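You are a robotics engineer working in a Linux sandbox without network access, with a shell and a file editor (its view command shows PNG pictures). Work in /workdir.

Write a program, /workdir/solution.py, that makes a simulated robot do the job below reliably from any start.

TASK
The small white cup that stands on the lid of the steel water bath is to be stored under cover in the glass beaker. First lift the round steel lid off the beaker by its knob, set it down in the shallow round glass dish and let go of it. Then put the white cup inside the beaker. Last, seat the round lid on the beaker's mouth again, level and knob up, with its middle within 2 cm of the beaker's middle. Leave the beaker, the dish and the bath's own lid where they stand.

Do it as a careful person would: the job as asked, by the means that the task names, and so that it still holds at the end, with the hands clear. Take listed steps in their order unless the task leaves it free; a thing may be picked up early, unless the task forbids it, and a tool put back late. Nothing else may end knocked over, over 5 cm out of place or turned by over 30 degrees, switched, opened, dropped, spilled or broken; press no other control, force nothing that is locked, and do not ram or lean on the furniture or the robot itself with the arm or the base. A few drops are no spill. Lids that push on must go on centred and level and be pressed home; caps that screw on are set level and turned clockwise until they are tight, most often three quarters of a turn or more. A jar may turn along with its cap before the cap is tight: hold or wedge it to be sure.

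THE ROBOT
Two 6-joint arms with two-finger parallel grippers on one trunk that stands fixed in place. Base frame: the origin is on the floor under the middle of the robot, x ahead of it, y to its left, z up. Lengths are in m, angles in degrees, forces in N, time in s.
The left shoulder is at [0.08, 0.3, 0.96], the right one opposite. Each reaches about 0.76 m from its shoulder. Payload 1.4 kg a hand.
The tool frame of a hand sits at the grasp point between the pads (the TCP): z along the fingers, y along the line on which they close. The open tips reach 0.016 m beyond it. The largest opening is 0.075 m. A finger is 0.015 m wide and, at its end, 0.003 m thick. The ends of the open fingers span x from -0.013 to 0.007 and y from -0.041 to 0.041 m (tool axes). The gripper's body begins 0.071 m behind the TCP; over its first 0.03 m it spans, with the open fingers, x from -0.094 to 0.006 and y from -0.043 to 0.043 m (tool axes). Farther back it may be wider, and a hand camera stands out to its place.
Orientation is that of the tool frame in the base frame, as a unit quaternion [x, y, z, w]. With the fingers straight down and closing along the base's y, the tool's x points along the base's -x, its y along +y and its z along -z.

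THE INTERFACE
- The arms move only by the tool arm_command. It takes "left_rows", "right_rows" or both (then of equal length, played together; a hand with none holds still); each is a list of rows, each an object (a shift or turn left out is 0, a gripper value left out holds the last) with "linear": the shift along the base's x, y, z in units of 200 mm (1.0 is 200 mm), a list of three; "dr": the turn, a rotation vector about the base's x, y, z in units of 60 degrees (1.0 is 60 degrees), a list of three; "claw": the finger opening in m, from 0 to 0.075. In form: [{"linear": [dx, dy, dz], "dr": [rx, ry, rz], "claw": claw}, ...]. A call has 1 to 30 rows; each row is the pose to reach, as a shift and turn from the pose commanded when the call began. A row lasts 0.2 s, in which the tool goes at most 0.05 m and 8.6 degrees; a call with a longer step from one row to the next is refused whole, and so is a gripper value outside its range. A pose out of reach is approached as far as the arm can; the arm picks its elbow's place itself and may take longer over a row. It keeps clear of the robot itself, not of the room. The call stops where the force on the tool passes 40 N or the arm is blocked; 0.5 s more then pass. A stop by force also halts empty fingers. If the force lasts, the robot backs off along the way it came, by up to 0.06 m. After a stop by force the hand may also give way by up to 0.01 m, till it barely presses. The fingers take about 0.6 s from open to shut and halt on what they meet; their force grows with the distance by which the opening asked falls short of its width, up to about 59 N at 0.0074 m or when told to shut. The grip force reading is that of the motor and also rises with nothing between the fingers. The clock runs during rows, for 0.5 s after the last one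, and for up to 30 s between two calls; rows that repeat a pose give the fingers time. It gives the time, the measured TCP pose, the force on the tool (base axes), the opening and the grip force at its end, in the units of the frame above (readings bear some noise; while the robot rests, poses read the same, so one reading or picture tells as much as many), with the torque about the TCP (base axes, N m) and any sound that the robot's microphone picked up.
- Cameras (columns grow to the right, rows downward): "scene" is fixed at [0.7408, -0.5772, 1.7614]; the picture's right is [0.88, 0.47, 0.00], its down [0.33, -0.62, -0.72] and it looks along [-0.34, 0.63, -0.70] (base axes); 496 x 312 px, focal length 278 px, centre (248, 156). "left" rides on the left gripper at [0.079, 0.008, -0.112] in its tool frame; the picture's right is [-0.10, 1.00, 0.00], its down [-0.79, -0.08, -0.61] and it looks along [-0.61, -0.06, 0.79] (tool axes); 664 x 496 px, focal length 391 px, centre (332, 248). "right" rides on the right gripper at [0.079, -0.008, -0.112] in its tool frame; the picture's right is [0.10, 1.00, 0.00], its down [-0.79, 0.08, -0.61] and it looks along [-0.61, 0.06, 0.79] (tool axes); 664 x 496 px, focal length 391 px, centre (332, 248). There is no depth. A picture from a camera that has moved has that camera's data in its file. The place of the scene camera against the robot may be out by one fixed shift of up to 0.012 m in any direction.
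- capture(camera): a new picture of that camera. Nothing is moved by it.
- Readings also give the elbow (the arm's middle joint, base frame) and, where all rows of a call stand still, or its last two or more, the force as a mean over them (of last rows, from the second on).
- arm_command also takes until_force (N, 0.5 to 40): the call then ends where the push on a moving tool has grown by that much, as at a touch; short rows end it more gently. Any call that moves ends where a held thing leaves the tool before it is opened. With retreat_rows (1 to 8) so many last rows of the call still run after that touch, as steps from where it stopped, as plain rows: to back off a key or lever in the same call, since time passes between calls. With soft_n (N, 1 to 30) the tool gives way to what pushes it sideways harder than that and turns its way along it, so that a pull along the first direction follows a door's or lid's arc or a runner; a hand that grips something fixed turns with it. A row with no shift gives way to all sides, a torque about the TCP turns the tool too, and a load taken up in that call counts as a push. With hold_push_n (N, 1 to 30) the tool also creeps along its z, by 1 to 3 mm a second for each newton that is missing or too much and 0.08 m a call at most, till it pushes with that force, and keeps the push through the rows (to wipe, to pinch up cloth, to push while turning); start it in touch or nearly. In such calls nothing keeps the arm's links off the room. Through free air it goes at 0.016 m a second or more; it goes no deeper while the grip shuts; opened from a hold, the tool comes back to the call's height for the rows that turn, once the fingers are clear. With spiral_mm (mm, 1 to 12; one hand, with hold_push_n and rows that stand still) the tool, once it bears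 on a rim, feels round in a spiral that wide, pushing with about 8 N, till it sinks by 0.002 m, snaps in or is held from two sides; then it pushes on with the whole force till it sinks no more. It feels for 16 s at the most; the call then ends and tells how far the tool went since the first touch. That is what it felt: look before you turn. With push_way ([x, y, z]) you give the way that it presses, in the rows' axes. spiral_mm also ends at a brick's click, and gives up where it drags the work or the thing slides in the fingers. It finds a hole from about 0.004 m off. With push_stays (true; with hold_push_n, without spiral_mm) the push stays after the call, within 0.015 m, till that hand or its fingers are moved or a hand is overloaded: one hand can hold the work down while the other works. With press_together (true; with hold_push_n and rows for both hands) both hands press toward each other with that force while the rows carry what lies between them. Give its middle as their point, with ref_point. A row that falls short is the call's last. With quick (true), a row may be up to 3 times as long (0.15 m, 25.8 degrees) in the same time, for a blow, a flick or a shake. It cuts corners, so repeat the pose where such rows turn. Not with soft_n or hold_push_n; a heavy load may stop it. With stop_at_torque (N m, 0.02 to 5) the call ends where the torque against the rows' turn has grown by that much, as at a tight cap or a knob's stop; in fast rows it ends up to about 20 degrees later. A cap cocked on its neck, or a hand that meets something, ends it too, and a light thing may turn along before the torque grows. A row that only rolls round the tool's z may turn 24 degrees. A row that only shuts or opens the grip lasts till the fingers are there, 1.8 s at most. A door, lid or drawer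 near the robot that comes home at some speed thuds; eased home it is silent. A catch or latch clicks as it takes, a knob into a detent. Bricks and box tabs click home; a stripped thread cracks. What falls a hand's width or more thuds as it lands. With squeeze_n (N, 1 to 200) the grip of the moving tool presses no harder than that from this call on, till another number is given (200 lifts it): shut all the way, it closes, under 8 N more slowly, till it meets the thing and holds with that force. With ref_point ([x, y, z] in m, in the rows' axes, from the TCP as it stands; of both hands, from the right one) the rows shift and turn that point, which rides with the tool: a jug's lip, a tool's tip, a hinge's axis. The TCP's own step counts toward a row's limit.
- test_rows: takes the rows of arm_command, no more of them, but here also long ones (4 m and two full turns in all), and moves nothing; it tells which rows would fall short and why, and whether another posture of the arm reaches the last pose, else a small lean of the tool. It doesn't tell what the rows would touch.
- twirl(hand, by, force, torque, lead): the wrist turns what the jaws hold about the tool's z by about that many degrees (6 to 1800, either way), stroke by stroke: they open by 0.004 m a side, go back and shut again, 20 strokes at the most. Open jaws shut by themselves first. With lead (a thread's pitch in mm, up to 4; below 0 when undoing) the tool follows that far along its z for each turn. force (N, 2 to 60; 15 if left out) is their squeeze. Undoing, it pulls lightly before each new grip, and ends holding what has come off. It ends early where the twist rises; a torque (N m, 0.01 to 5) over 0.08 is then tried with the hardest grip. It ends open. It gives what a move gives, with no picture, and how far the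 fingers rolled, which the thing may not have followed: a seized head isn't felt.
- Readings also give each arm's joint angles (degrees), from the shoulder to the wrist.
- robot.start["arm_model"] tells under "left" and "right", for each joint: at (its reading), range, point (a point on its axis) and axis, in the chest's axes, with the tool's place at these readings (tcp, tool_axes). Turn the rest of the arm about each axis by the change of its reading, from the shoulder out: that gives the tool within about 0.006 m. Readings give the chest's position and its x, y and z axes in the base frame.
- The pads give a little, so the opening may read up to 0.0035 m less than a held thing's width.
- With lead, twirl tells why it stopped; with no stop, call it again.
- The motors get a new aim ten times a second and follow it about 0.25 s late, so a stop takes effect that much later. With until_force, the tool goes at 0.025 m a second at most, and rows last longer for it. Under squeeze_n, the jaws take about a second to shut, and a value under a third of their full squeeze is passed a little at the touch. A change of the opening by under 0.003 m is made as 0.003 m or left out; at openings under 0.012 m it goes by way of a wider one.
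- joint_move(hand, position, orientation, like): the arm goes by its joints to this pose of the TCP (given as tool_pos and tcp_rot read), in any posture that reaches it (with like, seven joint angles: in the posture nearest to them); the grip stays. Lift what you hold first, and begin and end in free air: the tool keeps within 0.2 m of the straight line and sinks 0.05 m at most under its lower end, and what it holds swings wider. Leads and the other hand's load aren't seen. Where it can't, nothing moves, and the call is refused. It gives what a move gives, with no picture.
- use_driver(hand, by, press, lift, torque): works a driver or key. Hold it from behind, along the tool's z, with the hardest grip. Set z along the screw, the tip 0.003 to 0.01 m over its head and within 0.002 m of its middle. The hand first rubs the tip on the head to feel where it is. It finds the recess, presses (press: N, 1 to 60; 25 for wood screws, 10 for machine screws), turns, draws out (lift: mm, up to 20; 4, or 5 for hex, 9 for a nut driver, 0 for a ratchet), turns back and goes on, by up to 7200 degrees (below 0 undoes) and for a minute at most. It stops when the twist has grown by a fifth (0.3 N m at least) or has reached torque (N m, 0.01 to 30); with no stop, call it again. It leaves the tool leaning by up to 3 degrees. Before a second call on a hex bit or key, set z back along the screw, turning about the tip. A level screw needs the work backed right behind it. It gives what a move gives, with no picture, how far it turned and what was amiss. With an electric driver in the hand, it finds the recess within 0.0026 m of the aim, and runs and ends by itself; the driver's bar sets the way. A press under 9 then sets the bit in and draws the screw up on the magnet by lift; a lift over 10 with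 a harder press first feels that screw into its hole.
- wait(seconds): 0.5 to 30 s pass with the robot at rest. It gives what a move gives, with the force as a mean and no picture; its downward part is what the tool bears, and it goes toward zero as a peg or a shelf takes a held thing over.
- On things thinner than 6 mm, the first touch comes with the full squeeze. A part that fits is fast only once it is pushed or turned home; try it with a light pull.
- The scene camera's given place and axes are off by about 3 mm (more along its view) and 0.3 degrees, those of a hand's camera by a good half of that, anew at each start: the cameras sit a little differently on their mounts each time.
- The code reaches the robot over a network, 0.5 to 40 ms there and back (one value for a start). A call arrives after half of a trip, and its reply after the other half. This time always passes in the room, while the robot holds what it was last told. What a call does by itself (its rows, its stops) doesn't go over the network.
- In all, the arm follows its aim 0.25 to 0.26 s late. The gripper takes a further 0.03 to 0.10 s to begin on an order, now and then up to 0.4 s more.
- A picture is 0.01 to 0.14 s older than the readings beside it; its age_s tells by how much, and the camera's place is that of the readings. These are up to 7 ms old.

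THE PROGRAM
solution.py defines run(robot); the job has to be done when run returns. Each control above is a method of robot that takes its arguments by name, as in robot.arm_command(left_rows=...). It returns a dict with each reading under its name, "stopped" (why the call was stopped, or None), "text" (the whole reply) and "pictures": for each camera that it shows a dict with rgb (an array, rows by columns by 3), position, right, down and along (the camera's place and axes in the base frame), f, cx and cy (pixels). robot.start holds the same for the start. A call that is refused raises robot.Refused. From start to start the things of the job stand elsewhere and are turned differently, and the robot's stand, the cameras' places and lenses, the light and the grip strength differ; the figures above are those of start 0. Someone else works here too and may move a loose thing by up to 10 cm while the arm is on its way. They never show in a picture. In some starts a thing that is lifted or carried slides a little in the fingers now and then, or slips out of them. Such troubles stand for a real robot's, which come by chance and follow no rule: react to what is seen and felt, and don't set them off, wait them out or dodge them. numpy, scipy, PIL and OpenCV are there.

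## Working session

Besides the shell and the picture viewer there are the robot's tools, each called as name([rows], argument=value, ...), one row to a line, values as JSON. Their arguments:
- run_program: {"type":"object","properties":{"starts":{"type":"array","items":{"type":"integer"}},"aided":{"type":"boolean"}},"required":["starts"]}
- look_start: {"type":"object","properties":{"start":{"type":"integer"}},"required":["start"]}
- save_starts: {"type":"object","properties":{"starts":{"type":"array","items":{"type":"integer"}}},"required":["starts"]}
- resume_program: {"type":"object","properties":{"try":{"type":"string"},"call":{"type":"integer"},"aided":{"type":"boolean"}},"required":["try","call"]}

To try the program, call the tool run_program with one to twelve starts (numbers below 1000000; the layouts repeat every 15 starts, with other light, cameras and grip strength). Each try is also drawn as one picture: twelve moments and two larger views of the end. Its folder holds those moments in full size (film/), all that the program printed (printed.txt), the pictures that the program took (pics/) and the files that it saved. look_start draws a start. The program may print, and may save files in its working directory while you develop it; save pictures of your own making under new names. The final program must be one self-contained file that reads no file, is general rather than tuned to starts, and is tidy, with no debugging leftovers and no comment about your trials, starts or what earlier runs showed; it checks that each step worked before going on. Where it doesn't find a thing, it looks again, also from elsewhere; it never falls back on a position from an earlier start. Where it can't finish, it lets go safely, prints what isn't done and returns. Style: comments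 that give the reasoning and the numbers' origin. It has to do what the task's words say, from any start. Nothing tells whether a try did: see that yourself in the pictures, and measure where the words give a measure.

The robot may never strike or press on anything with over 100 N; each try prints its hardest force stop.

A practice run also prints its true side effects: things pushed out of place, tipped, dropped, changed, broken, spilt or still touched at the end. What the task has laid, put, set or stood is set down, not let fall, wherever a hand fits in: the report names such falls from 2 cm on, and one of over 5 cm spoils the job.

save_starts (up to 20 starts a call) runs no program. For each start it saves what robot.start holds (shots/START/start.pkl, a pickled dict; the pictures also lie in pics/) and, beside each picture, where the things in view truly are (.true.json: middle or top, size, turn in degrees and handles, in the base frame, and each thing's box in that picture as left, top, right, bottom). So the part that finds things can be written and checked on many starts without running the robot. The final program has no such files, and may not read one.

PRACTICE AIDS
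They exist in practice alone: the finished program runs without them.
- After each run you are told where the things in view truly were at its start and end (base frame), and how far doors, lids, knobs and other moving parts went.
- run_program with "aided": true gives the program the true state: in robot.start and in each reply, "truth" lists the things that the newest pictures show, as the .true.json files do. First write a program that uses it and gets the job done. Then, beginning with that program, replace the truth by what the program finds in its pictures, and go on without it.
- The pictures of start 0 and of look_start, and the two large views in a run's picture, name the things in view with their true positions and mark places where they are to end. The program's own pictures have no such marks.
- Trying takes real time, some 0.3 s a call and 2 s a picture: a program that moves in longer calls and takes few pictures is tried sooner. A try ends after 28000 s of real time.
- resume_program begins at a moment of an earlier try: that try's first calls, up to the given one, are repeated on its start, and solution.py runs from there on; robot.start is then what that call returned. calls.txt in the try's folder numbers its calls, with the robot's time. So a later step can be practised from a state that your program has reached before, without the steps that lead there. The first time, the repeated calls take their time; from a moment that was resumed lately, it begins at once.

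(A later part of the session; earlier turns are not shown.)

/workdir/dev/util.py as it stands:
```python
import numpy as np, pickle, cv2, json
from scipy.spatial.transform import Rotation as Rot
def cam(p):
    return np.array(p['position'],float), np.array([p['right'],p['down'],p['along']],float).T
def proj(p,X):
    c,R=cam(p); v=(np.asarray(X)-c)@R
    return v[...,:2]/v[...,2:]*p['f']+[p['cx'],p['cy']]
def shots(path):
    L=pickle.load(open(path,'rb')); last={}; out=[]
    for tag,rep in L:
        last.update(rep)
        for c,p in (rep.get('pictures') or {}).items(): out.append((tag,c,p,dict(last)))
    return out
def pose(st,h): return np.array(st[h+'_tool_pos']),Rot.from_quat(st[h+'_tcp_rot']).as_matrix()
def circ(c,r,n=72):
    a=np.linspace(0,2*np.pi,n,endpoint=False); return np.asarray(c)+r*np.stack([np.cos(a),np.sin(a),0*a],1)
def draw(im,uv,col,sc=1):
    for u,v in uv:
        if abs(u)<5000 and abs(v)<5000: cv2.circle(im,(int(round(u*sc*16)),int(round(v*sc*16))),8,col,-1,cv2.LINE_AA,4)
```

run_program(starts=[1,4,7,10,13], aided=true)

```text
start 1: the program ran to its end; ended at 42 s after 45 calls; force stops 0; side effects: none; picture: runs/005_start1/film.png
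truly, at the start (base frame, m): plug middle [0.464, -0.189, 1.008], turned -140.0 degrees; petri dish middle [0.474, -0.405, 0.907], turned 120.0 degrees; small white cup middle [0.619, 0.335, 1.198], turned -90.0 degrees; lab beaker middle [0.465, -0.188, 0.947], turned -139.0 degrees; air pump middle [0.483, 0.504, 0.949], turned -15.0 degrees; air pump knob middle [0.468, 0.503, 1.004], turned to 0.0 degrees (shut 0.0, open 270.0); outer rig lead middle [0.384, 0.697, 0.781]; inner rig lead middle [0.387, 0.722, 0.779]
truly, at the end (base frame, m): plug middle [0.464, -0.189, 1.008], turned -140.0 degrees; petri dish middle [0.474, -0.405, 0.907], turned 120.0 degrees; small white cup middle [0.619, 0.335, 1.198], turned -90.0 degrees; lab beaker middle [0.465, -0.188, 0.947], turned -139.0 degrees; air pump knob middle [0.468, 0.503, 1.004], turned to 0.0 degrees (shut 0.0, open 270.0); air pump middle [0.483, 0.504, 0.949], turned -15.0 degrees; steel bath lid middle [0.615, 0.16, 1.207], turned -90.0 degrees; rotameter valve middle [0.61, 0.403, 1.288], turned to 0.0 degrees (shut 0.0, open 270.0)
truly, parts that move: air pump knob turns from 0 (shut) to 270 (open) degrees: 0 at the start, 0 to 0 on the way, 0 at the end; rotameter valve turns from 0 (shut) to 270 (open) degrees: 0 at the start, 0 to 0 on the way, 0 at the end; upper boss thumb screw turns from 0 (shut) to 180 (open) degrees: -0 at the start, -0 to -0 on the way, -0 at the end; centre boss thumb screw turns from 0 (shut) to 180 (open) degrees: -0 at the start, -0 to -0 on the way, -0 at the end; lower boss thumb screw turns from 0 (shut) to 180 (open) degrees: -0 at the start, -0 to -0 on the way, -0 at the end; lower boss wing screw turns from 0 (shut) to 180 (open) degrees: 0 at the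 start, 0 to 0 on the way, 0 at the end; centre boss wing screw turns from 0 (shut) to 180 (open) degrees: 0 at the start, 0 to 0 on the way, 0 at the end; warming bath switch turns from -10 (shut) to 10 (open) degrees: 10 at the start, 10 to 10 on the way, 10 at the end
 w 0.04 g 0.1 q [11.3, 21.9, 0.0, 21.9, 74.7, 109.5, 10.5] stop None
18.8 left back p [0.3005 0.2997 1.2068] err mm [ 0.5 -0.3  6.8] deg [-0.2 -0.5  0.6] F [1.2, -1.6, 3.6] w 0.04 g 0.1 q [0.5, -28.0, 0.0, 84.4, 68.0, 90.8, 0.8] stop None
21.2 left back p [0.3191 0.099  1.0785] err mm [-0.9 -1.  -1.5] deg [ 0.2 -0.1  0.1] F [-2.0, 0.7, -0.3] w 0.04 g 0.0 q [37.2, -16.2, 0.0, 104.7, 46.7, 88.2, -2.1] stop None
22.9 left low p [0.3307 0.0508 1.0018] err mm [0.7 0.8 1.8] deg [-0.1  0.2 -0.6] F [1.7, -0.3, 1.4] w 0.04 g 0.1 q [54.2, -17.5, 0.0, 136.6, -0.7, 120.4, 15.4] stop None
25.6 left back p [0.3005 0.3015 1.0962] err mm [ 0.5  1.5 -3.8] deg [0.4 0.1 0.4] F [-1.0, -0.5, -2.6] w 0.04 g 0.0 q [0.2, -32.7, 0.0, 109.3, 58.5, 90.7, 0.1] stop None
27.5 right survey p [ 0.3024 -0.4138  1.1194] err mm [-2.3  0.3 -0.6] deg [ 0.1  0.5 -0.3] F [0.5, 1.1, -2.2] w 0.0749 g 0.0 q [-25.0, -7.5, 0.0, 79.6, 81.5, 90.3, 0.3] stop None
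29.1 right survey p [ 0.327  -0.3027  1.1221] err mm [-3.  -2.7  2.1] deg [ 0.3 -0.3  0.2] F [-2.3, -2.0, -2.9] w 0.0749 g 0.0 q [-0.9, -8.2, 0.0, 79.7, 81.2, 89.2, -0.9] stop None
31.0 right survey p [ 0.2951 -0.1663  1.12  ] err mm [ 1.3 -1.3  0. ] deg [-0.1 -0.1  0.4] F [-3.5, -1.3, -6.9] w 0.0749 g 0.1 q [29.6, -7.5, 0.0, 79.6, 80.8, 89.9, -0.7] stop None
32.4 right lid p [ 0.3495 -0.2158  1.0882] err mm [1.2 5.  1.2] deg [-0.1 -0.2  0.2] F [1.1, 1.3, 1.1] w 0.05 g 0.0 q [16.4, -7.5, 0.0, 88.8, 68.5, 90.5, 0.7] stop None
33.8 right lid p [ 0.4065 -0.2037  1.0706] err mm [0.4 1.2 3.6] deg [ 0.4 -0.6 -0.4] F [0.7, 0.5, 1.8] w 0.05 g 0.0 q [15.5, -1.7, 0.0, 89.9, 56.1, 90.2, 0.7] stop None
35.0 right lid p [ 0.4347 -0.1982  1.0574] err mm [-0.4 -1.3  0.4] deg [ 0.   0.3 -0.2] F [1.0, 1.5, 3.0] w 0.05 g 0.1 q [15.2, -1.6, 0.0, 95.7, 44.2, 90.0, 0.1] stop None
36.4 right lid p [ 0.4446 -0.1957  1.049 ] err mm [-0.1 -1.4  2. ] deg [-0.1 -0.4 -0.1] F [-0.7, 0.7, 1.5] w 0.05 g 0.1 q [11.2, -1.4, 0.0, 99.0, 38.7, 76.9, -13.9] stop None
38.2 right lid p [ 0.4263 -0.2006  1.0612] err mm [ 0.9 -1.  -5.8] deg [0.  0.  0.5] F [-3.5, -1.9, -3.3] w 0.05 g 0.1 q [18.6, -0.9, 0.0, 93.0, 49.2, 101.4, 13.8] stop None
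40.4 right dish p [ 0.3966 -0.3856  1.0676] err mm [ 0.1 -0.3  0.6] deg [-0.3  0.2 -0.6] F [-4.5, 1.4, -3.3] w 0.05 g 0.1 q [-14.0, 6.0, 0.0, 78.9, 70.3, 90.7, 0.5] stop None
42.0 right dish p [ 0.4549 -0.3987  0.9903] err mm [0.3 1.4 3.3] deg [ 0.2 -0.2  0.1] F [-0.2, 1.0, 2.0] w 0.05 g 0.1 q [-14.1, 11.5, 0.0, 92.0, 46.4, 89.9, 0.1] stop None

start 4: the program ran to its end; ended at 41 s after 45 calls; force stops 0; side effects: none; picture: runs/005_start4/film.png
truly, at the start (base frame, m): plug middle [0.516, -0.089, 1.008], turned 9.0 degrees; petri dish middle [0.373, -0.208, 0.907], turned -36.0 degrees; small white cup middle [0.569, 0.385, 1.198], turned -90.0 degrees; lab beaker middle [0.514, -0.089, 0.947], turned 9.0 degrees; steel bath lid middle [0.565, 0.21, 1.207], turned -90.0 degrees; air pump middle [0.433, 0.554, 0.949], turned -15.0 degrees; rotameter valve middle [0.56, 0.453, 1.288], turned to 0.0 degrees (shut 0.0, open 270.0)
truly, at the end (base frame, m): plug middle [0.516, -0.089, 1.008], turned 9.0 degrees; petri dish middle [0.373, -0.208, 0.907], turned -36.0 degrees; small white cup middle [0.569, 0.385, 1.198], turned -90.0 degrees; lab beaker middle [0.514, -0.089, 0.947], turned 9.0 degrees; steel bath lid middle [0.565, 0.21, 1.207], turned -90.0 degrees; air pump middle [0.433, 0.554, 0.949], turned -15.0 degrees; rotameter valve middle [0.56, 0.453, 1.288], turned to 0.0 degrees (shut 0.0, open 270.0)
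truly, parts that move: rotameter valve turns from 0 (shut) to 270 (open) degrees: 0 at the start, 0 to 0 on the way, 0 at the end; upper boss thumb screw turns from 0 (shut) to 180 (open) degrees: -0 at the start, -0 to -0 on the way, -0 at the end; centre boss thumb screw turns from 0 (shut) to 180 (open) degrees: -0 at the start, -0 to -0 on the way, -0 at the end; upper boss wing screw turns from 0 (shut) to 180 (open) degrees: 0 at the start, 0 to 0 on the way, 0 at the end; warming bath switch turns from -10 (shut) to 10 (open) degrees: 10 at the start, 10 to 10 on the way, 10 at the end; lower boss wing screw turns from 0 (shut) to 180 (open) degrees: 0 at the start, 0 to 0 on the way, 0 at the end; centre boss wing screw turns from 0 (shut) to 180 (open) degrees: 0 at the start, 0 to 0 on the way, 0 at the end; lower boss thumb screw turns from 0 (shut) to 180 (open) degrees: -0 at the start, -0 to -0 on the way, -0 at the end
 g 0.1 q [1.5, 4.1, 0.0, 31.5, 85.8, 108.3, 11.0] stop None
17.4 left back p [0.2985 0.3012 1.1992] err mm [-1.5  1.2 -0.8] deg [0.2 1.4 0.5] F [1.1, -1.9, 4.2] w 0.04 g 0.0 q [0.1, -27.7, 0.0, 85.0, 69.0, 90.6, 0.1] stop None
19.7 left back p [0.319  0.0999 1.0817] err mm [-1.  -0.1  1.7] deg [-0.3 -0.5  0.6] F [-0.3, 1.1, -0.4] w 0.04 g 0.1 q [37.1, -16.8, 0.0, 104.8, 46.4, 88.4, -1.7] stop None
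21.5 left low p [0.3314 0.048  1.0025] err mm [ 1.4 -2.   2.5] deg [-0.1 -0.2 -0.9] F [-0.4, 0.6, 1.4] w 0.04 g 0.0 q [54.4, -17.1, 0.0, 136.5, -1.5, 120.3, 15.0] stop None
24.3 left back p [0.3002 0.3018 1.0946] err mm [ 0.2  1.8 -5.4] deg [0.4 0.1 0.3] F [-2.1, -1.5, -6.1] w 0.04 g 0.0 q [-0.2, -32.8, 0.0, 109.7, 58.2, 90.3, -0.2] stop None
26.2 right survey p [ 0.3045 -0.4162  1.1177] err mm [-0.2 -2.1 -2.3] deg [0.1 0.5 0.4] F [0.8, -1.5, -0.2] w 0.0752 g 0.1 q [-25.5, -7.2, 0.0, 79.8, 80.9, 89.7, -0.8] stop None
27.9 right survey p [ 0.3301 -0.3001  1.1213] err mm [ 0.1 -0.1  1.3] deg [-0.  -0.7 -0.4] F [-4.6, -0.2, -7.0] w 0.0752 g 0.2 q [0.1, -7.9, 0.0, 79.8, 80.6, 90.2, 0.4] stop None
29.6 right survey p [ 0.2953 -0.1615  1.1198] err mm [ 1.5  3.5 -0.2] deg [ 0.  -0.  -0.2] F [-2.2, -0.4, -2.9] w 0.0752 g 0.1 q [30.5, -7.0, 0.0, 79.3, 80.7, 90.3, 0.6] stop None
31.2 right lid p [ 0.4046 -0.1409  1.0875] err mm [-2.5 -1.5  0.5] deg [-0.4 -0.   0.4] F [-4.8, -1.4, -3.2] w 0.05 g 0.0 q [24.9, 9.8, 0.0, 71.1, 69.1, 90.2, -0.4] stop None
32.6 right lid p [ 0.4614 -0.1142  1.0654] err mm [-0.1 -0.  -1.6] deg [0.  0.3 0.2] F [-5.6, -2.0, -4.7] w 0.05 g 0.1 q [24.7, 18.0, 0.0, 68.0, 59.3, 89.7, -0.1] stop None
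33.8 right lid p [ 0.493  -0.1004  1.0532] err mm [ 4.2  1.2 -3.8] deg [-0.   0.1 -0.1] F [0.9, 0.9, 0.4] w 0.05 g 0.0 q [24.7, 18.1, 0.0, 74.1, 45.9, 89.9, 0.0] stop None
35.1 right lid p [ 0.4961 -0.0968  1.0465] err mm [-1.7  0.6 -0.5] deg [ 0.2  0.3 -0.8] F [4.0, 2.2, 2.4] w 0.05 g 0.1 q [21.8, 17.1, 0.0, 78.3, 41.0, 77.7, -12.2] stop None
36.9 right lid p [ 0.4803 -0.1085  1.0762] err mm [ 0.6 -2.7  9.2] deg [ 0.5 -1.5  0.8] F [-3.1, -3.3, -2.0] w 0.05 g 0.0 q [27.1, 17.0, 0.0, 69.8, 52.7, 100.7, 12.7] stop None
39.3 right dish p [ 0.2986 -0.2297  1.0647] err mm [ 2.4  0.9 -2.3] deg [-0.8  0.  -0.2] F [2.9, 1.4, 2.5] w 0.05 g 0.1 q [17.0, -15.0, 0.0, 98.8, 71.6, 91.0, 0.5] stop None
40.8 right dish p [ 0.3517 -0.2133  0.9874] err mm [-2.1  0.3  0.4] deg [0.1 0.4 0.1] F [1.1, 0.2, 2.8] w 0.05 g 0.0 q [16.4, -10.7, 0.0, 114.8, 46.1, 89.7, 0.0] stop None

start 7: the program ran to its end; ended at 43 s after 45 calls; force stops 0; side effects: none; picture: runs/005_start7/film.png
truly, at the start (base frame, m): plug middle [0.513, -0.386, 1.008], turned 111.0 degrees; petri dish middle [0.467, -0.498, 0.907], turned -93.0 degrees; small white cup middle [0.619, 0.235, 1.198], turned -90.0 degrees; lab beaker middle [0.514, -0.388, 0.947], turned 111.0 degrees; air pump middle [0.483, 0.404, 0.949], turned -15.0 degrees; outer rig lead middle [0.384, 0.597, 0.781]; inner rig lead middle [0.387, 0.622, 0.779]
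truly, at the end (base frame, m): plug middle [0.513, -0.386, 1.008], turned 111.0 degrees; petri dish middle [0.467, -0.498, 0.907], turned -93.0 degrees; small white cup middle [0.619, 0.235, 1.198], turned -90.0 degrees; lab beaker middle [0.514, -0.388, 0.947], turned 111.0 degrees; rotameter valve middle [0.61, 0.303, 1.288], turned to 0.0 degrees (shut 0.0, open 270.0); steel bath lid middle [0.615, 0.06, 1.207], turned -90.0 degrees
truly, parts that move: rotameter valve turns from 0 (shut) to 270 (open) degrees: 0 at the start, 0 to 0 on the way, 0 at the end; upper boss thumb screw turns from 0 (shut) to 180 (open) degrees: -0 at the start, -0 to -0 on the way, -0 at the end; centre boss thumb screw turns from 0 (shut) to 180 (open) degrees: -0 at the start, -0 to -0 on the way, -0 at the end; upper boss wing screw turns from 0 (shut) to 180 (open) degrees: 0 at the start, 0 to 0 on the way, 0 at the end; lower boss thumb screw turns from 0 (shut) to 180 (open) degrees: -0 at the start, -0 to -0 on the way, -0 at the end; centre boss wing screw turns from 0 (shut) to 180 (open) degrees: 0 at the start, 0 to 0 on the way, 0 at the end; lower boss wing screw turns from 0 (shut) to 180 (open) degrees: 0 at the start, 0 to 0 on the way, 0 at the end; warming bath switch turns from -10 (shut) to 10 (open) degrees: 10 at the start, 10 to 10 on the way, 10 at the end
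18.4, 28.3, 0.0, 18.0, 69.5, 107.3, 8.0] stop None
18.6 left back p [0.3001 0.2998 1.2105] err mm [ 0.1 -0.2 10.5] deg [-0.  -1.3  0.5] F [1.2, -0.6, 3.7] w 0.04 g 0.0 q [0.7, -28.0, 0.0, 83.8, 67.9, 91.1, 0.7] stop None
20.9 left back p [0.3196 0.1042 1.0729] err mm [-0.4  4.2 -7.1] deg [0.6 1.  0.4] F [-1.3, 2.3, -0.8] w 0.04 g 0.2 q [36.0, -16.2, 0.0, 105.5, 46.9, 87.4, -2.5] stop None
22.7 left low p [0.3296 0.0473 1.0009] err mm [-0.4 -2.7  0.9] deg [ 0.7  0.2 -0.3] F [0.1, -0.1, 1.2] w 0.04 g 0.0 q [55.2, -16.5, 0.0, 135.8, -0.3, 121.6, 15.5] stop None
25.4 left back p [0.2987 0.3009 1.096 ] err mm [-1.3  0.9 -4. ] deg [-0.  -0.3  0.1] F [-0.9, -0.4, -4.1] w 0.04 g 0.1 q [-0.4, -33.3, 0.0, 109.8, 58.3, 89.8, -0.1] stop None
27.9 right survey p [ 0.3037 -0.4121  1.1139] err mm [-1.   2.  -6.1] deg [0.5 1.  0.5] F [-1.2, -1.2, -2.4] w 0.075 g 0.0 q [-24.8, -7.6, 0.0, 81.0, 80.7, 89.8, -0.2] stop None
29.5 right survey p [ 0.3326 -0.3013  1.1272] err mm [ 2.6 -1.3  7.2] deg [-0.2 -1.5 -0.5] F [-2.0, -0.7, -1.6] w 0.075 g 0.2 q [-0.1, -7.6, 0.0, 78.3, 80.8, 90.4, 0.2] stop None
31.3 right survey p [ 0.2912 -0.1649  1.1187] err mm [-2.6  0.1 -1.3] deg [-0.1  0.4 -0.2] F [-1.0, -2.1, -3.2] w 0.075 g 0.1 q [30.3, -7.7, 0.0, 80.0, 81.1, 90.1, 0.5] stop None
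33.7 right lid p [ 0.3941 -0.3628  1.0854] err mm [-1.   0.8 -1.6] deg [-0.3  0.3  0.8] F [-2.5, 0.0, -3.0] w 0.05 g 0.0 q [-10.6, 0.8, 0.0, 81.5, 67.8, 90.0, -0.6] stop None
35.1 right lid p [ 0.453  -0.3749  1.0709] err mm [-1.1 -0.1  3.9] deg [-0.1  0.  -0.1] F [-6.2, 1.9, -5.4] w 0.05 g 0.1 q [-10.8, 7.9, 0.0, 79.4, 57.7, 90.1, 0.0] stop None
36.3 right lid p [ 0.4869 -0.3825  1.0597] err mm [ 3.4 -2.1  2.7] deg [-0.1 -0.4 -0.2] F [0.8, 0.6, 2.0] w 0.05 g 0.0 q [-10.9, 8.0, 0.0, 85.4, 44.2, 90.0, 0.0] stop None
37.7 right lid p [ 0.4938 -0.3809  1.0448] err mm [ 0.4  1.4 -2.2] deg [ 0.3  0.2 -0.4] F [-0.7, 0.5, 0.5] w 0.05 g 0.2 q [-14.1, 8.1, 0.0, 89.7, 38.9, 77.3, -12.7] stop None
39.5 right lid p [ 0.4745 -0.3801  1.0668] err mm [ 0.8 -1.6 -0.2] deg [-0.  -0.9  0.6] F [-3.0, -0.4, -2.0] w 0.05 g 0.1 q [-8.1, 8.0, 0.0, 82.7, 49.7, 100.7, 13.2] stop None
41.0 right dish p [ 0.3931 -0.4597  1.0671] err mm [-2.   3.3  0.1] deg [-0.3  0.3 -0.7] F [-1.1, 1.1, -1.9] w 0.05 g 0.0 q [-25.4, 11.1, 0.0, 73.1, 71.0, 90.8, 1.0] stop None
42.6 right dish p [ 0.4498 -0.4898  0.9894] err mm [ 0.8 -0.5  2.4] deg [-0.1  0.2  0.2] F [2.0, -1.2, 3.0] w 0.05 g 0.0 q [-25.9, 17.6, 0.0, 84.4, 48.1, 90.1, -0.1] stop None

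start 10: the program ran to its end; ended at 42 s after 45 calls; force stops 0; side effects: none; picture: runs/005_start10/film.png
truly, at the start (base frame, m): plug middle [0.466, -0.143, 1.008], turned -177.0 degrees; petri dish middle [0.511, -0.297, 0.907], turned -151.0 degrees; small white cup middle [0.619, 0.335, 1.198], turned -90.0 degrees; lab beaker middle [0.468, -0.143, 0.947], turned -177.0 degrees; air pump middle [0.483, 0.504, 0.949], turned -15.0 degrees; air pump knob middle [0.468, 0.503, 1.004], turned to 0.0 degrees (shut 0.0, open 270.0); outer rig lead middle [0.384, 0.697, 0.781]
truly, at the end (base frame, m): plug middle [0.466, -0.143, 1.008], turned -177.0 degrees; petri dish middle [0.511, -0.297, 0.907], turned -151.0 degrees; small white cup middle [0.619, 0.335, 1.198], turned -90.0 degrees; lab beaker middle [0.468, -0.143, 0.947], turned -177.0 degrees; air pump knob middle [0.468, 0.503, 1.004], turned to 0.0 degrees (shut 0.0, open 270.0); air pump middle [0.483, 0.504, 0.949], turned -15.0 degrees; steel bath lid middle [0.615, 0.16, 1.207], turned -90.0 degrees; rotameter valve middle [0.61, 0.403, 1.288], turned to 0.0 degrees (shut 0.0, open 270.0); lower boss thumb screw middle [0.702, 0.488, 1.114], turned to -0.0 degrees (shut 0.0, open 180.0)
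truly, parts that move: air pump knob turns from 0 (shut) to 270 (open) degrees: 0 at the start, 0 to 0 on the way, 0 at the end; rotameter valve turns from 0 (shut) to 270 (open) degrees: 0 at the start, 0 to 0 on the way, 0 at the end; upper boss thumb screw turns from 0 (shut) to 180 (open) degrees: -0 at the start, -0 to -0 on the way, -0 at the end; centre boss thumb screw turns from 0 (shut) to 180 (open) degrees: -0 at the start, -0 to -0 on the way, -0 at the end; upper boss wing screw turns from 0 (shut) to 180 (open) degrees: 0 at the start, 0 to 0 on the way, 0 at the end; centre boss wing screw turns from 0 (shut) to 180 (open) degrees: 0 at the start, 0 to 0 on the way, 0 at the end; lower boss wing screw turns from 0 (shut) to 180 (open) degrees: 0 at the start, 0 to 0 on the way, 0 at the end; lower boss thumb screw turns from 0 (shut) to 180 (open) degrees: -0 at the start, -0 to -0 on the way, -0 at the end
 q [12.0, 20.5, 0.0, 21.2, 78.3, 112.3, 12.6] stop None
18.9 left back p [0.3    0.3002 1.2057] err mm [0.  0.2 5.7] deg [-0.1 -1.1  0.6] F [0.4, -2.7, 2.7] w 0.0399 g 0.0 q [0.6, -28.7, 0.0, 85.4, 67.2, 91.0, 0.7] stop None
21.2 left back p [0.3186 0.1042 1.0779] err mm [-1.4  4.2 -2.1] deg [0.6 0.7 0.3] F [-0.9, 2.3, -1.9] w 0.0399 g 0.1 q [36.3, -16.3, 0.0, 104.5, 47.8, 87.6, -2.6] stop None
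23.0 left low p [0.331  0.0472 1.0021] err mm [ 1.  -2.8  2.1] deg [-0.1 -0.  -0.6] F [1.4, 0.8, 2.1] w 0.0399 g 0.1 q [54.7, -16.9, 0.0, 136.4, -1.4, 120.7, 15.3] stop None
25.9 left back p [0.2999 0.3005 1.0941] err mm [-0.1  0.5 -5.9] deg [0.3 0.1 0.2] F [-1.4, -2.7, -4.0] w 0.0399 g 0.0 q [0.1, -33.0, 0.0, 109.9, 58.2, 90.4, 0.0] stop None
27.9 right survey p [ 0.3029 -0.4133  1.1161] err mm [-1.8  0.8 -3.9] deg [0.4 0.9 0.1] F [-1.2, 3.1, -5.2] w 0.075 g 0.2 q [-25.0, -7.6, 0.0, 80.4, 81.1, 89.9, -0.1] stop None
29.4 right survey p [ 0.328  -0.3013  1.1257] err mm [-2.  -1.3  5.7] deg [ 0.3 -1.2 -0.3] F [-1.5, -1.5, -3.1] w 0.075 g 0.1 q [-0.5, -8.4, 0.0, 79.2, 81.1, 89.7, -0.1] stop None
31.2 right survey p [ 0.2961 -0.1693  1.1174] err mm [ 2.3 -4.3 -2.6] deg [-0.1  0.5 -0.2] F [-2.0, -2.5, -4.0] w 0.075 g 0.0 q [28.8, -7.4, 0.0, 80.2, 80.7, 89.6, -0.8] stop None
32.5 right lid p [ 0.3532 -0.1807  1.0923] err mm [-0.9  5.6  5.3] deg [-0. -1.  1.] F [-0.7, 0.6, 0.4] w 0.0501 g 0.0 q [22.4, -4.7, 0.0, 85.6, 68.2, 90.4, 0.0] stop None
33.9 right lid p [ 0.4081 -0.1646  1.0675] err mm [-1.9  0.   0.5] deg [-0.1  0.3 -0.4] F [-1.0, -1.3, -0.2] w 0.0501 g 0.2 q [21.3, 2.1, 0.0, 86.5, 56.8, 90.3, 0.5] stop None
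35.1 right lid p [ 0.4392 -0.1538  1.0564] err mm [ 1.2  0.  -0.6] deg [ 0.2  0.1 -0.3] F [0.9, 1.1, 2.1] w 0.0501 g 0.0 q [21.1, 2.0, 0.0, 92.5, 43.5, 90.0, 0.3] stop None
36.5 right lid p [ 0.4476 -0.1502  1.0474] err mm [0.3 0.  0.4] deg [ 0.2 -0.2 -0.2] F [0.4, 1.3, 2.4] w 0.0501 g 0.0 q [17.2, 2.1, 0.0, 95.9, 38.2, 76.7, -13.4] stop None
38.2 right lid p [ 0.4296 -0.1595  1.0644] err mm [ 0.9 -2.1 -2.6] deg [ 0.3 -0.   0.4] F [-3.6, -2.4, -1.6] w 0.0501 g 0.1 q [23.9, 2.6, 0.0, 88.8, 49.8, 100.8, 13.6] stop None
40.0 right dish p [ 0.4308 -0.2972  1.0651] err mm [-0.2  0.3 -1.9] deg [-0.5 -0.1 -0.4] F [-3.7, 1.0, -3.7] w 0.0501 g 0.2 q [0.7, 10.9, 0.0, 73.8, 70.1, 90.7, 0.4] stop None
41.5 right dish p [ 0.4915 -0.2959  0.9937] err mm [0.5 1.2 6.7] deg [-0.1 -0.   0.3] F [0.5, 0.3, 1.8] w 0.0501 g 0.1 q [0.5, 17.0, 0.0, 84.1, 48.8, 89.9, -0.2] stop None

start 13: the program ran to its end; ended at 41 s after 45 calls; force stops 0; side effects: none; picture: runs/005_start13/film.png
truly, at the start (base frame, m): plug middle [0.461, -0.084, 1.008], turned 43.0 degrees; petri dish middle [0.493, -0.346, 0.907], turned 80.0 degrees; small white cup middle [0.569, 0.435, 1.198], turned -90.0 degrees; lab beaker middle [0.46, -0.085, 0.947], turned 43.0 degrees; steel bath lid middle [0.565, 0.26, 1.207], turned -90.0 degrees; air pump middle [0.433, 0.604, 0.949], turned -15.0 degrees; rotameter valve middle [0.56, 0.503, 1.288], turned to 0.0 degrees (shut 0.0, open 270.0)
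truly, at the end (base frame, m): plug middle [0.461, -0.084, 1.008], turned 43.0 degrees; petri dish middle [0.493, -0.346, 0.907], turned 80.0 degrees; small white cup middle [0.569, 0.435, 1.198], turned -90.0 degrees; lab beaker middle [0.46, -0.085, 0.947], turned 43.0 degrees; steel bath lid middle [0.565, 0.26, 1.207], turned -90.0 degrees; rotameter valve middle [0.56, 0.503, 1.288], turned to 0.0 degrees (shut 0.0, open 270.0)
truly, parts that move: rotameter valve turns from 0 (shut) to 270 (open) degrees: 0 at the start, 0 to 0 on the way, 0 at the end; upper boss thumb screw turns from 0 (shut) to 180 (open) degrees: -0 at the start, -0 to -0 on the way, -0 at the end; warming bath switch turns from -10 (shut) to 10 (open) degrees: 10 at the start, 10 to 10 on the way, 10 at the end; centre boss thumb screw turns from 0 (shut) to 180 (open) degrees: -0 at the start, -0 to -0 on the way, -0 at the end; upper boss wing screw turns from 0 (shut) to 180 (open) degrees: 0 at the start, 0 to 0 on the way, 0 at the end; lower boss wing screw turns from 0 (shut) to 180 (open) degrees: 0 at the start, 0 to 0 on the way, 0 at the end; centre boss wing screw turns from 0 (shut) to 180 (open) degrees: 0 at the start, 0 to 0 on the way, 0 at the end; lower boss thumb screw turns from 0 (shut) to 180 (open) degrees: -0 at the start, -0 to -0 on the way, -0 at the end
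0.1 q [-12.6, 3.4, 0.0, 32.3, 83.5, 96.4, 3.8] stop None
17.9 left back p [0.2984 0.2999 1.1998] err mm [-1.6 -0.1 -0.2] deg [-0.3  0.4  0.6] F [1.6, 2.1, 4.8] w 0.04 g 0.2 q [0.2, -28.4, 0.0, 85.7, 68.1, 90.5, 0.7] stop None
20.2 left back p [0.3192 0.1021 1.0841] err mm [-0.8  2.1  4.1] deg [ 0.1 -0.4  0.1] F [0.3, 0.5, 1.9] w 0.04 g 0.1 q [36.6, -16.6, 0.0, 103.8, 47.5, 87.9, -2.6] stop None
22.0 left low p [0.3313 0.0478 1.    ] err mm [ 1.3 -2.2  0. ] deg [ 0.  -0.  -0.7] F [2.6, -2.2, 2.6] w 0.04 g 0.2 q [54.5, -16.8, 0.0, 136.7, -1.9, 120.4, 15.1] stop None
24.7 left back p [0.3    0.3    1.0954] err mm [ 0.   0.  -4.6] deg [0.2 0.1 0.4] F [-1.6, -0.7, -3.0] w 0.04 g 0.1 q [0.4, -32.8, 0.0, 109.5, 58.5, 90.8, 0.5] stop None
26.7 right survey p [ 0.3028 -0.4155  1.1179] err mm [-1.9 -1.4 -2.1] deg [ 0.2  0.5 -0.2] F [-2.3, 1.5, -4.0] w 0.0751 g 0.1 q [-25.4, -7.4, 0.0, 79.9, 81.1, 89.9, -0.3] stop None
28.2 right survey p [ 0.3289 -0.2992  1.1221] err mm [-1.1  0.8  2.1] deg [ 0.2 -0.4  0.1] F [-1.9, -2.4, -5.5] w 0.0751 g 0.1 q [0.1, -7.9, 0.0, 79.5, 81.0, 89.9, 0.1] stop None
30.0 right survey p [ 0.2939 -0.1663  1.1192] err mm [ 0.1 -1.3 -0.8] deg [-0.2 -0.2 -0.4] F [-1.4, -1.5, -3.6] w 0.0751 g 0.1 q [30.0, -7.9, 0.0, 80.2, 80.6, 90.4, 0.2] stop None
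31.4 right lid p [ 0.3554 -0.1403  1.0901] err mm [0.  0.6 3.1] deg [ 0.1 -0.4  0.3] F [-2.8, -0.5, -1.1] w 0.0499 g 0.0 q [28.4, -0.2, 0.0, 81.7, 68.2, 90.0, -0.3] stop None
32.7 right lid p [ 0.4072 -0.1117  1.0665] err mm [-1.   0.8 -0.5] deg [0.1 0.1 0.3] F [-1.5, 0.1, -0.4] w 0.0499 g 0.0 q [28.4, 6.5, 0.0, 82.0, 56.5, 89.8, -0.1] stop None
33.9 right lid p [ 0.4352 -0.0974  1.0583] err mm [0.6 0.8 1.3] deg [-0.1  0.1 -0.1] F [-2.7, -0.1, 0.0] w 0.0499 g 0.1 q [28.4, 6.5, 0.0, 87.3, 44.2, 90.1, 0.1] stop None
35.3 right lid p [ 0.4444 -0.0944  1.0483] err mm [ 1.  -0.9  1.3] deg [-0.1 -0.4 -0.3] F [0.8, 0.7, 1.3] w 0.0499 g 0.0 q [24.6, 6.5, 0.0, 91.0, 38.6, 77.3, -13.3] stop None
37.0 right lid p [ 0.4271 -0.1034  1.0667] err mm [ 1.3 -0.4 -0.3] deg [ 0.7 -0.5  0.3] F [2.2, -0.7, 1.1] w 0.0499 g 0.0 q [31.0, 6.9, 0.0, 83.9, 49.9, 100.7, 13.7] stop None
39.4 right dish p [ 0.412  -0.3377  1.0643] err mm [-1.4 -0.2 -2.7] deg [-0.2  0.4 -0.2] F [-3.9, 1.0, -2.9] w 0.0499 g 0.1 q [-5.9, 7.6, 0.0, 77.8, 70.0, 90.4, 0.2] stop None
41.0 right dish p [ 0.474  -0.3422  0.9904] err mm [0.9 1.7 3.4] deg [-0.1  0.1  0.2] F [1.0, 0.7, 2.6] w 0.0499 g 0.1 q [-5.8, 13.5, 0.0, 89.4, 47.0, 90.2, 0.1] stop None
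```

```bash
cd /workdir; cat > dev/fr.py <<'E'
import sys,glob; sys.path.insert(0,'dev')
from util import *; from kin import Kin
import pickle
np.set_printoptions(precision=2,suppress=True,linewidth=200)
allr=[]
for f in sorted(glob.glob('runs/005_*/log.pkl')):
    L=pickle.load(open(f,'rb')); st=L[0][1]
    for h in ('left','right'):
        K=Kin(st,h); p,R=pose(st,h); qprev=np.radians(st[h+'_joint angles'])[K.k]
        rows=[]
        for tag,rep in L[1:]:
            if 'cmd' in rep and rep['cmd'][0]==h:
                r=rep['cmd'][1][-1]; p=p+0.2*np.array(r['linear']); R=Rot.from_rotvec(np.radians(60*np.array(r['dr']))).as_matrix()@R
                qm=np.radians(rep[h+'_joint angles'])[K.k]
                pm,Rm=pose(rep,h); pf,Rf=K.fk(qm)
                qc,e=K.ik(p,R,qm)
                rows.append(np.r_[np.degrees(qm-qc),np.degrees(qm-qprev),1e3*(pf-pm),1e3*(pm-p)]); qprev=qm
        rows=np.array(rows)
        if 'start1/' in f or 'start7' in f: print(f,h); print(rows)
        out=[]
        for j in range(6):
            m=np.abs(rows[:,6+j])>1.5
            A=np.c_[np.ones(m.sum()),-np.sign(rows[m,6+j])]; c=np.linalg.lstsq(A,rows[m,j],rcond=None)[0]
            out.append(f'{c[0]:5.2f} {c[1]:5.2f} ({np.std(rows[m,j]-A@c):.2f})')
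        print(f[5:16],h[0],' | '.join(out))
E
python3 dev/fr.py
```

```text
runs/005_start1/log.pkl left
[[ -0.     0.26   0.88  -0.4   -0.     0.06   0.    -7.6  -23.3   31.6    0.     0.     0.18  -0.14  -0.1   -1.3    0.1   -4.3 ]
 [ -0.34   0.26  -0.21   0.86  -0.23  -0.21  -0.5  -31.7   -1.8  -11.8   -0.2   -0.1   -0.21  -0.36  -0.13  -1.8    1.1   -1.6 ]
 [  0.19   0.55  -1.03   0.47   0.03   0.04   0.8   26.8  -57.9   11.1    0.4    0.4    0.11   0.43  -0.27   0.4   -1.3    1.2 ]
 [  0.02  -1.84   3.46  -1.7    0.12   0.14  -9.2   12.3   -2.9   -6.2   -7.5   -4.     0.26  -0.08  -0.37  -2.    -0.1   -1.2 ]
 [ -0.15  -0.85   0.96  -0.01  -0.06   0.02   1.7    5.9    3.    -8.8    1.1    0.6    0.44  -0.43  -0.03  -4.2    0.9    0.4 ]
 [ -0.29   0.95  -0.99   0.72  -0.35  -0.24   0.6   -4.4   19.8  -23.2    0.     0.9    0.15  -0.09  -0.36   2.4    1.9   -2.6 ]
 [ -0.21  -0.91   1.43  -1.22  -0.29  -0.34   1.7    7.4  -10.2    1.     1.8    0.6   -0.1   -0.38   0.2   -1.     1.5    2.  ]
 [  0.19  -0.46   0.66  -0.69   0.41   0.21  -4.1   10.   -19.4   16.   -12.4   -5.9    0.39  -0.65  -0.3   -0.2   -0.     2.2 ]
 [ -4.38  -1.64   2.5   -1.97  -7.21  -3.42  19.3    0.4   -9.1    7.7   31.7   14.7    0.4   -0.17  -0.27   2.4   17.7    0.9 ]
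 [ -7.09   6.33   0.76 -13.3  -15.97 -11.54   0.8   -5.2    5.4    3.9    4.6    3.5   -0.21  -0.38   0.02  74.1   -4.1  -23.3 ]
 [-15.63   1.87  10.55 -20.   -22.26 -16.05 -10.8  -49.9   62.5   -6.7  -18.7   -9.7   -0.03  -0.19  -0.27  74.6   -4.4  -16.5 ]
 [-19.39   3.39   5.24 -17.68 -23.13 -21.31  36.7   11.8   20.3  -21.3   -2.6   -2.9   -0.08  -0.17  -0.14  73.7   -5.4  -18.  ]
 [-18.16  -0.56  11.98 -35.33 -22.09 -29.88  17.    -1.3   31.9  -47.4   32.2   17.5    0.13   0.39  -0.38  74.4   -4.6  -16.2 ]
 [-14.15   4.95   7.43 -20.73 -19.69 -17.38 -54.   -15.2  -27.3   59.2  -29.7  -15.3   -0.14  -0.48  -0.23  74.9   -3.1  -20.  ]]
005_start1/ l -7.92  0.53 (8.12) |  1.21  1.23 (2.05) |  3.32 -1.43 (3.77) | -8.28 -2.17 (11.05) | -12.15 -0.76 (9.78) | -12.91  2.03 (9.94)
runs/005_start1/log.pkl right
[[  0.     0.76   0.34  -0.36   0.05  -0.15   0.1   -7.2  -23.7   31.6    0.     0.     0.25  -0.33  -0.18   0.9    0.1   -4.  ]
 [  0.13   0.38   0.37   0.31   0.36   0.3  -25.2   -8.3  -15.1   -4.2    0.6    0.6   -0.05  -0.03  -0.14  -0.8    0.21  -3.7 ]
 [ -0.74  -0.31   0.43   0.59  -0.49  -0.65  24.1   -0.7    0.1   -0.3   -1.1   -1.2   -0.21  -0.02   0.05  -3.8   -2.49  -1.6 ]
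 [ -0.61  -0.4    0.53   0.48  -0.32  -0.81  30.5    0.7   -0.1   -0.4    0.7    0.2    0.33  -0.46   0.1   -2.53  -3.79  -1.6 ]
 [  0.28   0.21  -0.25   0.5   -0.05  -0.29 -13.2    0.     9.2  -12.3    0.6    1.4    0.04  -0.13   0.01  -1.32   1.2   -0.4 ]
 [  0.4   -0.05  -0.63   0.49   0.22   0.35  -0.9    5.8    1.1  -12.4   -0.3    0.     0.13  -0.4    0.05  -0.96   2.4    3.2 ]
 [  0.23  -0.02  -0.86   0.95   0.17   0.33  -0.3    0.1    5.8  -11.9   -0.2   -0.6    0.03  -0.1    0.06  -1.33   1.14   3.6 ]
 [  0.07  -0.33  -0.84   0.86   0.32   0.1   -4.     0.2    3.3   -5.5  -13.1  -14.     0.67  -0.28   0.07  -1.45  -0.26   5.6 ]
 [ -0.12  -0.42   0.53  -0.43  -0.    -0.49   7.4    0.5   -6.    10.5   24.5   27.7    0.18  -0.08   0.35  -0.58  -1.26  -0.2 ]
 [ -0.06  -0.02  -0.03   0.05   0.45  -0.12 -32.6    6.9  -14.1   21.1  -10.7  -13.3   -0.15  -0.12  -0.16  -0.43  -1.53   0.4 ]
 [  0.07  -0.08  -0.58   0.52   0.33   0.03  -0.1    5.5   13.1  -23.9   -0.8   -0.4    0.24  -0.31  -0.48  -0.15  -0.14   3.7 ]]
005_start1/ r -0.19  0.30 (0.20) |  0.26  0.31 (0.12) | -0.17  0.47 (0.23) |  0.18  0.42 (0.22) |  0.19  0.19 (0.05) | -0.25  0.24 (0.09)
005_start10 l -6.96  1.13 (6.21) |  0.93  0.45 (1.72) |  2.77 -1.57 (3.77) | -6.76 -2.49 (8.15) | -11.20  0.94 (7.39) | -9.33  1.27 (6.92)
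005_start10 r -0.11  0.32 (0.28) |  0.08  0.44 (0.22) | -0.16  0.53 (0.33) |  0.18  0.49 (0.29) | -0.22  0.31 (0.02) |  0.06  0.25 (0.12)
005_start13 l -0.01  0.12 (0.09) | -0.15  0.32 (0.51) |  0.33  0.46 (0.75) | -0.20  0.54 (0.44) |  0.04  0.37 (0.10) |  0.05  0.39 (0.11)
005_start13 r -0.01  0.14 (0.14) |  0.01  0.43 (0.10) |  0.18  0.27 (0.15) | -0.13  0.36 (0.11) | -0.10  0.25 (0.16) |  0.00  0.21 (0.07)
005_start4/ l  0.12 -0.03 (0.21) | -0.24  0.13 (0.65) |  0.26  0.69 (1.13) | -0.07  0.89 (0.61) |  0.20  0.22 (0.33) |  0.09  0.21 (0.25)
005_start4/ r -0.11  0.24 (0.31) |  0.04  0.27 (0.14) | -0.03  0.20 (0.35) | -0.12  0.46 (0.30) |  0.03  0.44 (0.16) | -0.26  0.39 (0.32)
runs/005_start7/log.pkl left
[[  0.03   0.5    0.91  -0.6    0.05  -0.09   0.    -7.1  -23.1   31.     0.    -0.1    0.08   0.1   -0.07  -0.2    0.    -5.5 ]
 [ -0.29   0.52  -0.53   0.51  -0.3   -0.4   -0.6  -31.6   -2.5  -11.1    0.     0.1   -0.32  -0.07  -0.04   0.6    0.6    0.1 ]
 [ -0.66   0.48  -1.36   0.59  -0.58  -0.42  -0.1   26.   -56.9   11.4    0.     0.2   -0.38   0.24   0.45  -0.4    1.5    1.9 ]
 [ -0.28   2.25  -4.24   1.88  -0.24  -0.26  16.    20.4  -16.3   -0.3   14.     7.6   -0.4    0.34   0.16   2.8    0.3    0.8 ]
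 [  0.31   0.28  -2.05   1.66   0.37   0.25  -2.6   -1.3   14.9  -14.1   -2.1   -1.    -0.29   0.23   0.18  -4.7   -0.5    4.5 ]
 [  0.29   1.49  -1.54   1.57   0.32   0.51  -1.4   -3.3   20.1  -23.3   -0.7   -2.2   -0.22  -0.02  -0.01   3.1   -2.4   -6.4 ]
 [ -0.01  -1.24   1.72  -1.29   0.05   0.3   -0.8    6.7  -10.8    0.1   -0.8   -0.7   -0.18   0.71   0.58  -2.1   -0.3    2.7 ]
 [  0.32  -1.13   2.29  -1.5    0.43   0.55  -3.8    6.3  -11.7   11.8  -12.6   -4.8   -0.    -0.4   -0.    -0.3   -1.5   -0.1 ]
 [-12.98  -1.02   2.2   -0.15 -21.81  -9.94   9.7    7.2  -15.6    9.8   15.8    6.7    0.2    0.04  -0.11  18.7   55.7  -23.7 ]
 [-26.88   6.52  -0.96 -18.5  -44.61 -31.69   1.7   -2.7    1.8    0.9    4.     2.5    0.06  -0.06   0.36 122.2   62.9  -58.3 ]
 [-32.42   3.03   8.07 -20.1  -37.07 -36.16 -17.7  -56.3   65.8   -1.6  -16.2   -7.3    0.28  -0.02  -0.04 122.3   62.7  -47.8 ]
 [-41.56 -17.7   30.66 -41.1  -44.42 -56.97  35.3   11.8   21.7  -21.    -3.7   -3.2    0.11   0.15  -0.26 121.9   66.9  -54.9 ]
 [-29.64 -31.72  54.13 -88.3  -29.06 -80.87  19.2   -0.3   30.3  -47.2   34.2   18.     0.04  -0.1   -0.02 121.5   64.2  -54.  ]
 [-37.86  -0.53  12.4  -29.7  -36.3  -48.67 -55.6  -16.8  -26.    58.6  -31.8  -15.6    0.02   0.33  -0.42 120.2   65.1  -58.  ]]
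005_start7/ l -19.84  2.43 (15.95) | -0.57  2.49 (4.99) |  8.20 -6.52 (14.16) | -15.28 -9.01 (25.30) | -23.66  0.27 (18.10) | -29.42  1.27 (27.56)
runs/005_start7/log.pkl right
[[  0.02   0.21   0.76  -0.2    0.05   0.12  -2.8   -3.6  -25.7   29.6    0.1   -2.7   -0.37   0.05   0.24  -0.4    1.6   -5.4 ]
 [  0.24  -0.67   3.04  -1.16  -0.29  -0.05  39.8  -27.3    8.7   -7.1   -0.7   64.1   -0.21   0.04  -0.22  -1.3    2.81 -10.5 ]
 [  0.38  -0.53   1.5   -1.25   0.24   0.34  24.7    0.    -2.7    0.1    0.6    0.4   -0.21  -0.16  -0.2    1.3    1.51  -3.3 ]
 [  0.51  -0.5    1.65  -1.02   0.25   0.76  30.4   -0.1    1.7    0.3   -0.3    0.3    0.08   0.24  -0.11  -1.33   1.61  -4.6 ]
 [  0.39  -0.88   2.22  -1.12   0.17  -0.1  -40.9    8.5    1.5  -13.3   -0.1   -1.1    0.02  -0.2    0.5   -2.34   2.43  -6.2 ]
 [  0.31  -0.75   1.31  -0.24   0.23  -0.28  -0.2    7.1   -2.1  -10.1    0.1    0.6   -0.24  -0.33  -0.13  -3.39   2.33  -2.3 ]
 [  0.2   -0.17   0.16  -0.07   0.28  -0.26  -0.1    0.1    6.   -13.5   -0.1    0.    -0.4    0.35  -0.14  -0.01   0.24   0.4 ]
 [  0.4   -0.06   0.48  -0.42   0.65   0.44  -3.2    0.1    4.3   -5.3  -12.7  -12.7   -0.23  -0.05  -0.25   0.43   1.61  -1.8 ]
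 [ -0.06  -0.53   1.47  -1.74  -0.28  -0.41   6.    -0.1   -7.    10.8   23.4   25.9    0.23  -0.17  -0.16   1.23   0.05  -2.  ]
 [  0.48  -1.27   2.22  -1.45   0.43   0.8  -17.3    3.1   -9.6   21.3   -9.9  -12.2   -0.19  -0.14  -0.29  -0.73   3.35  -1.9 ]
 [  0.53  -0.74   1.1   -0.86   0.64   0.6   -0.5    6.5   11.3  -22.9   -0.7   -1.1    0.     0.07  -0.37   0.06   2.8    0.5 ]]
005_start7/ r  0.30  0.03 (0.19) | -0.57  0.34 (0.31) |  1.45  0.01 (0.80) | -0.89  0.24 (0.52) |  0.13  0.41 (0.09) |  0.11  0.34 (0.24)
```

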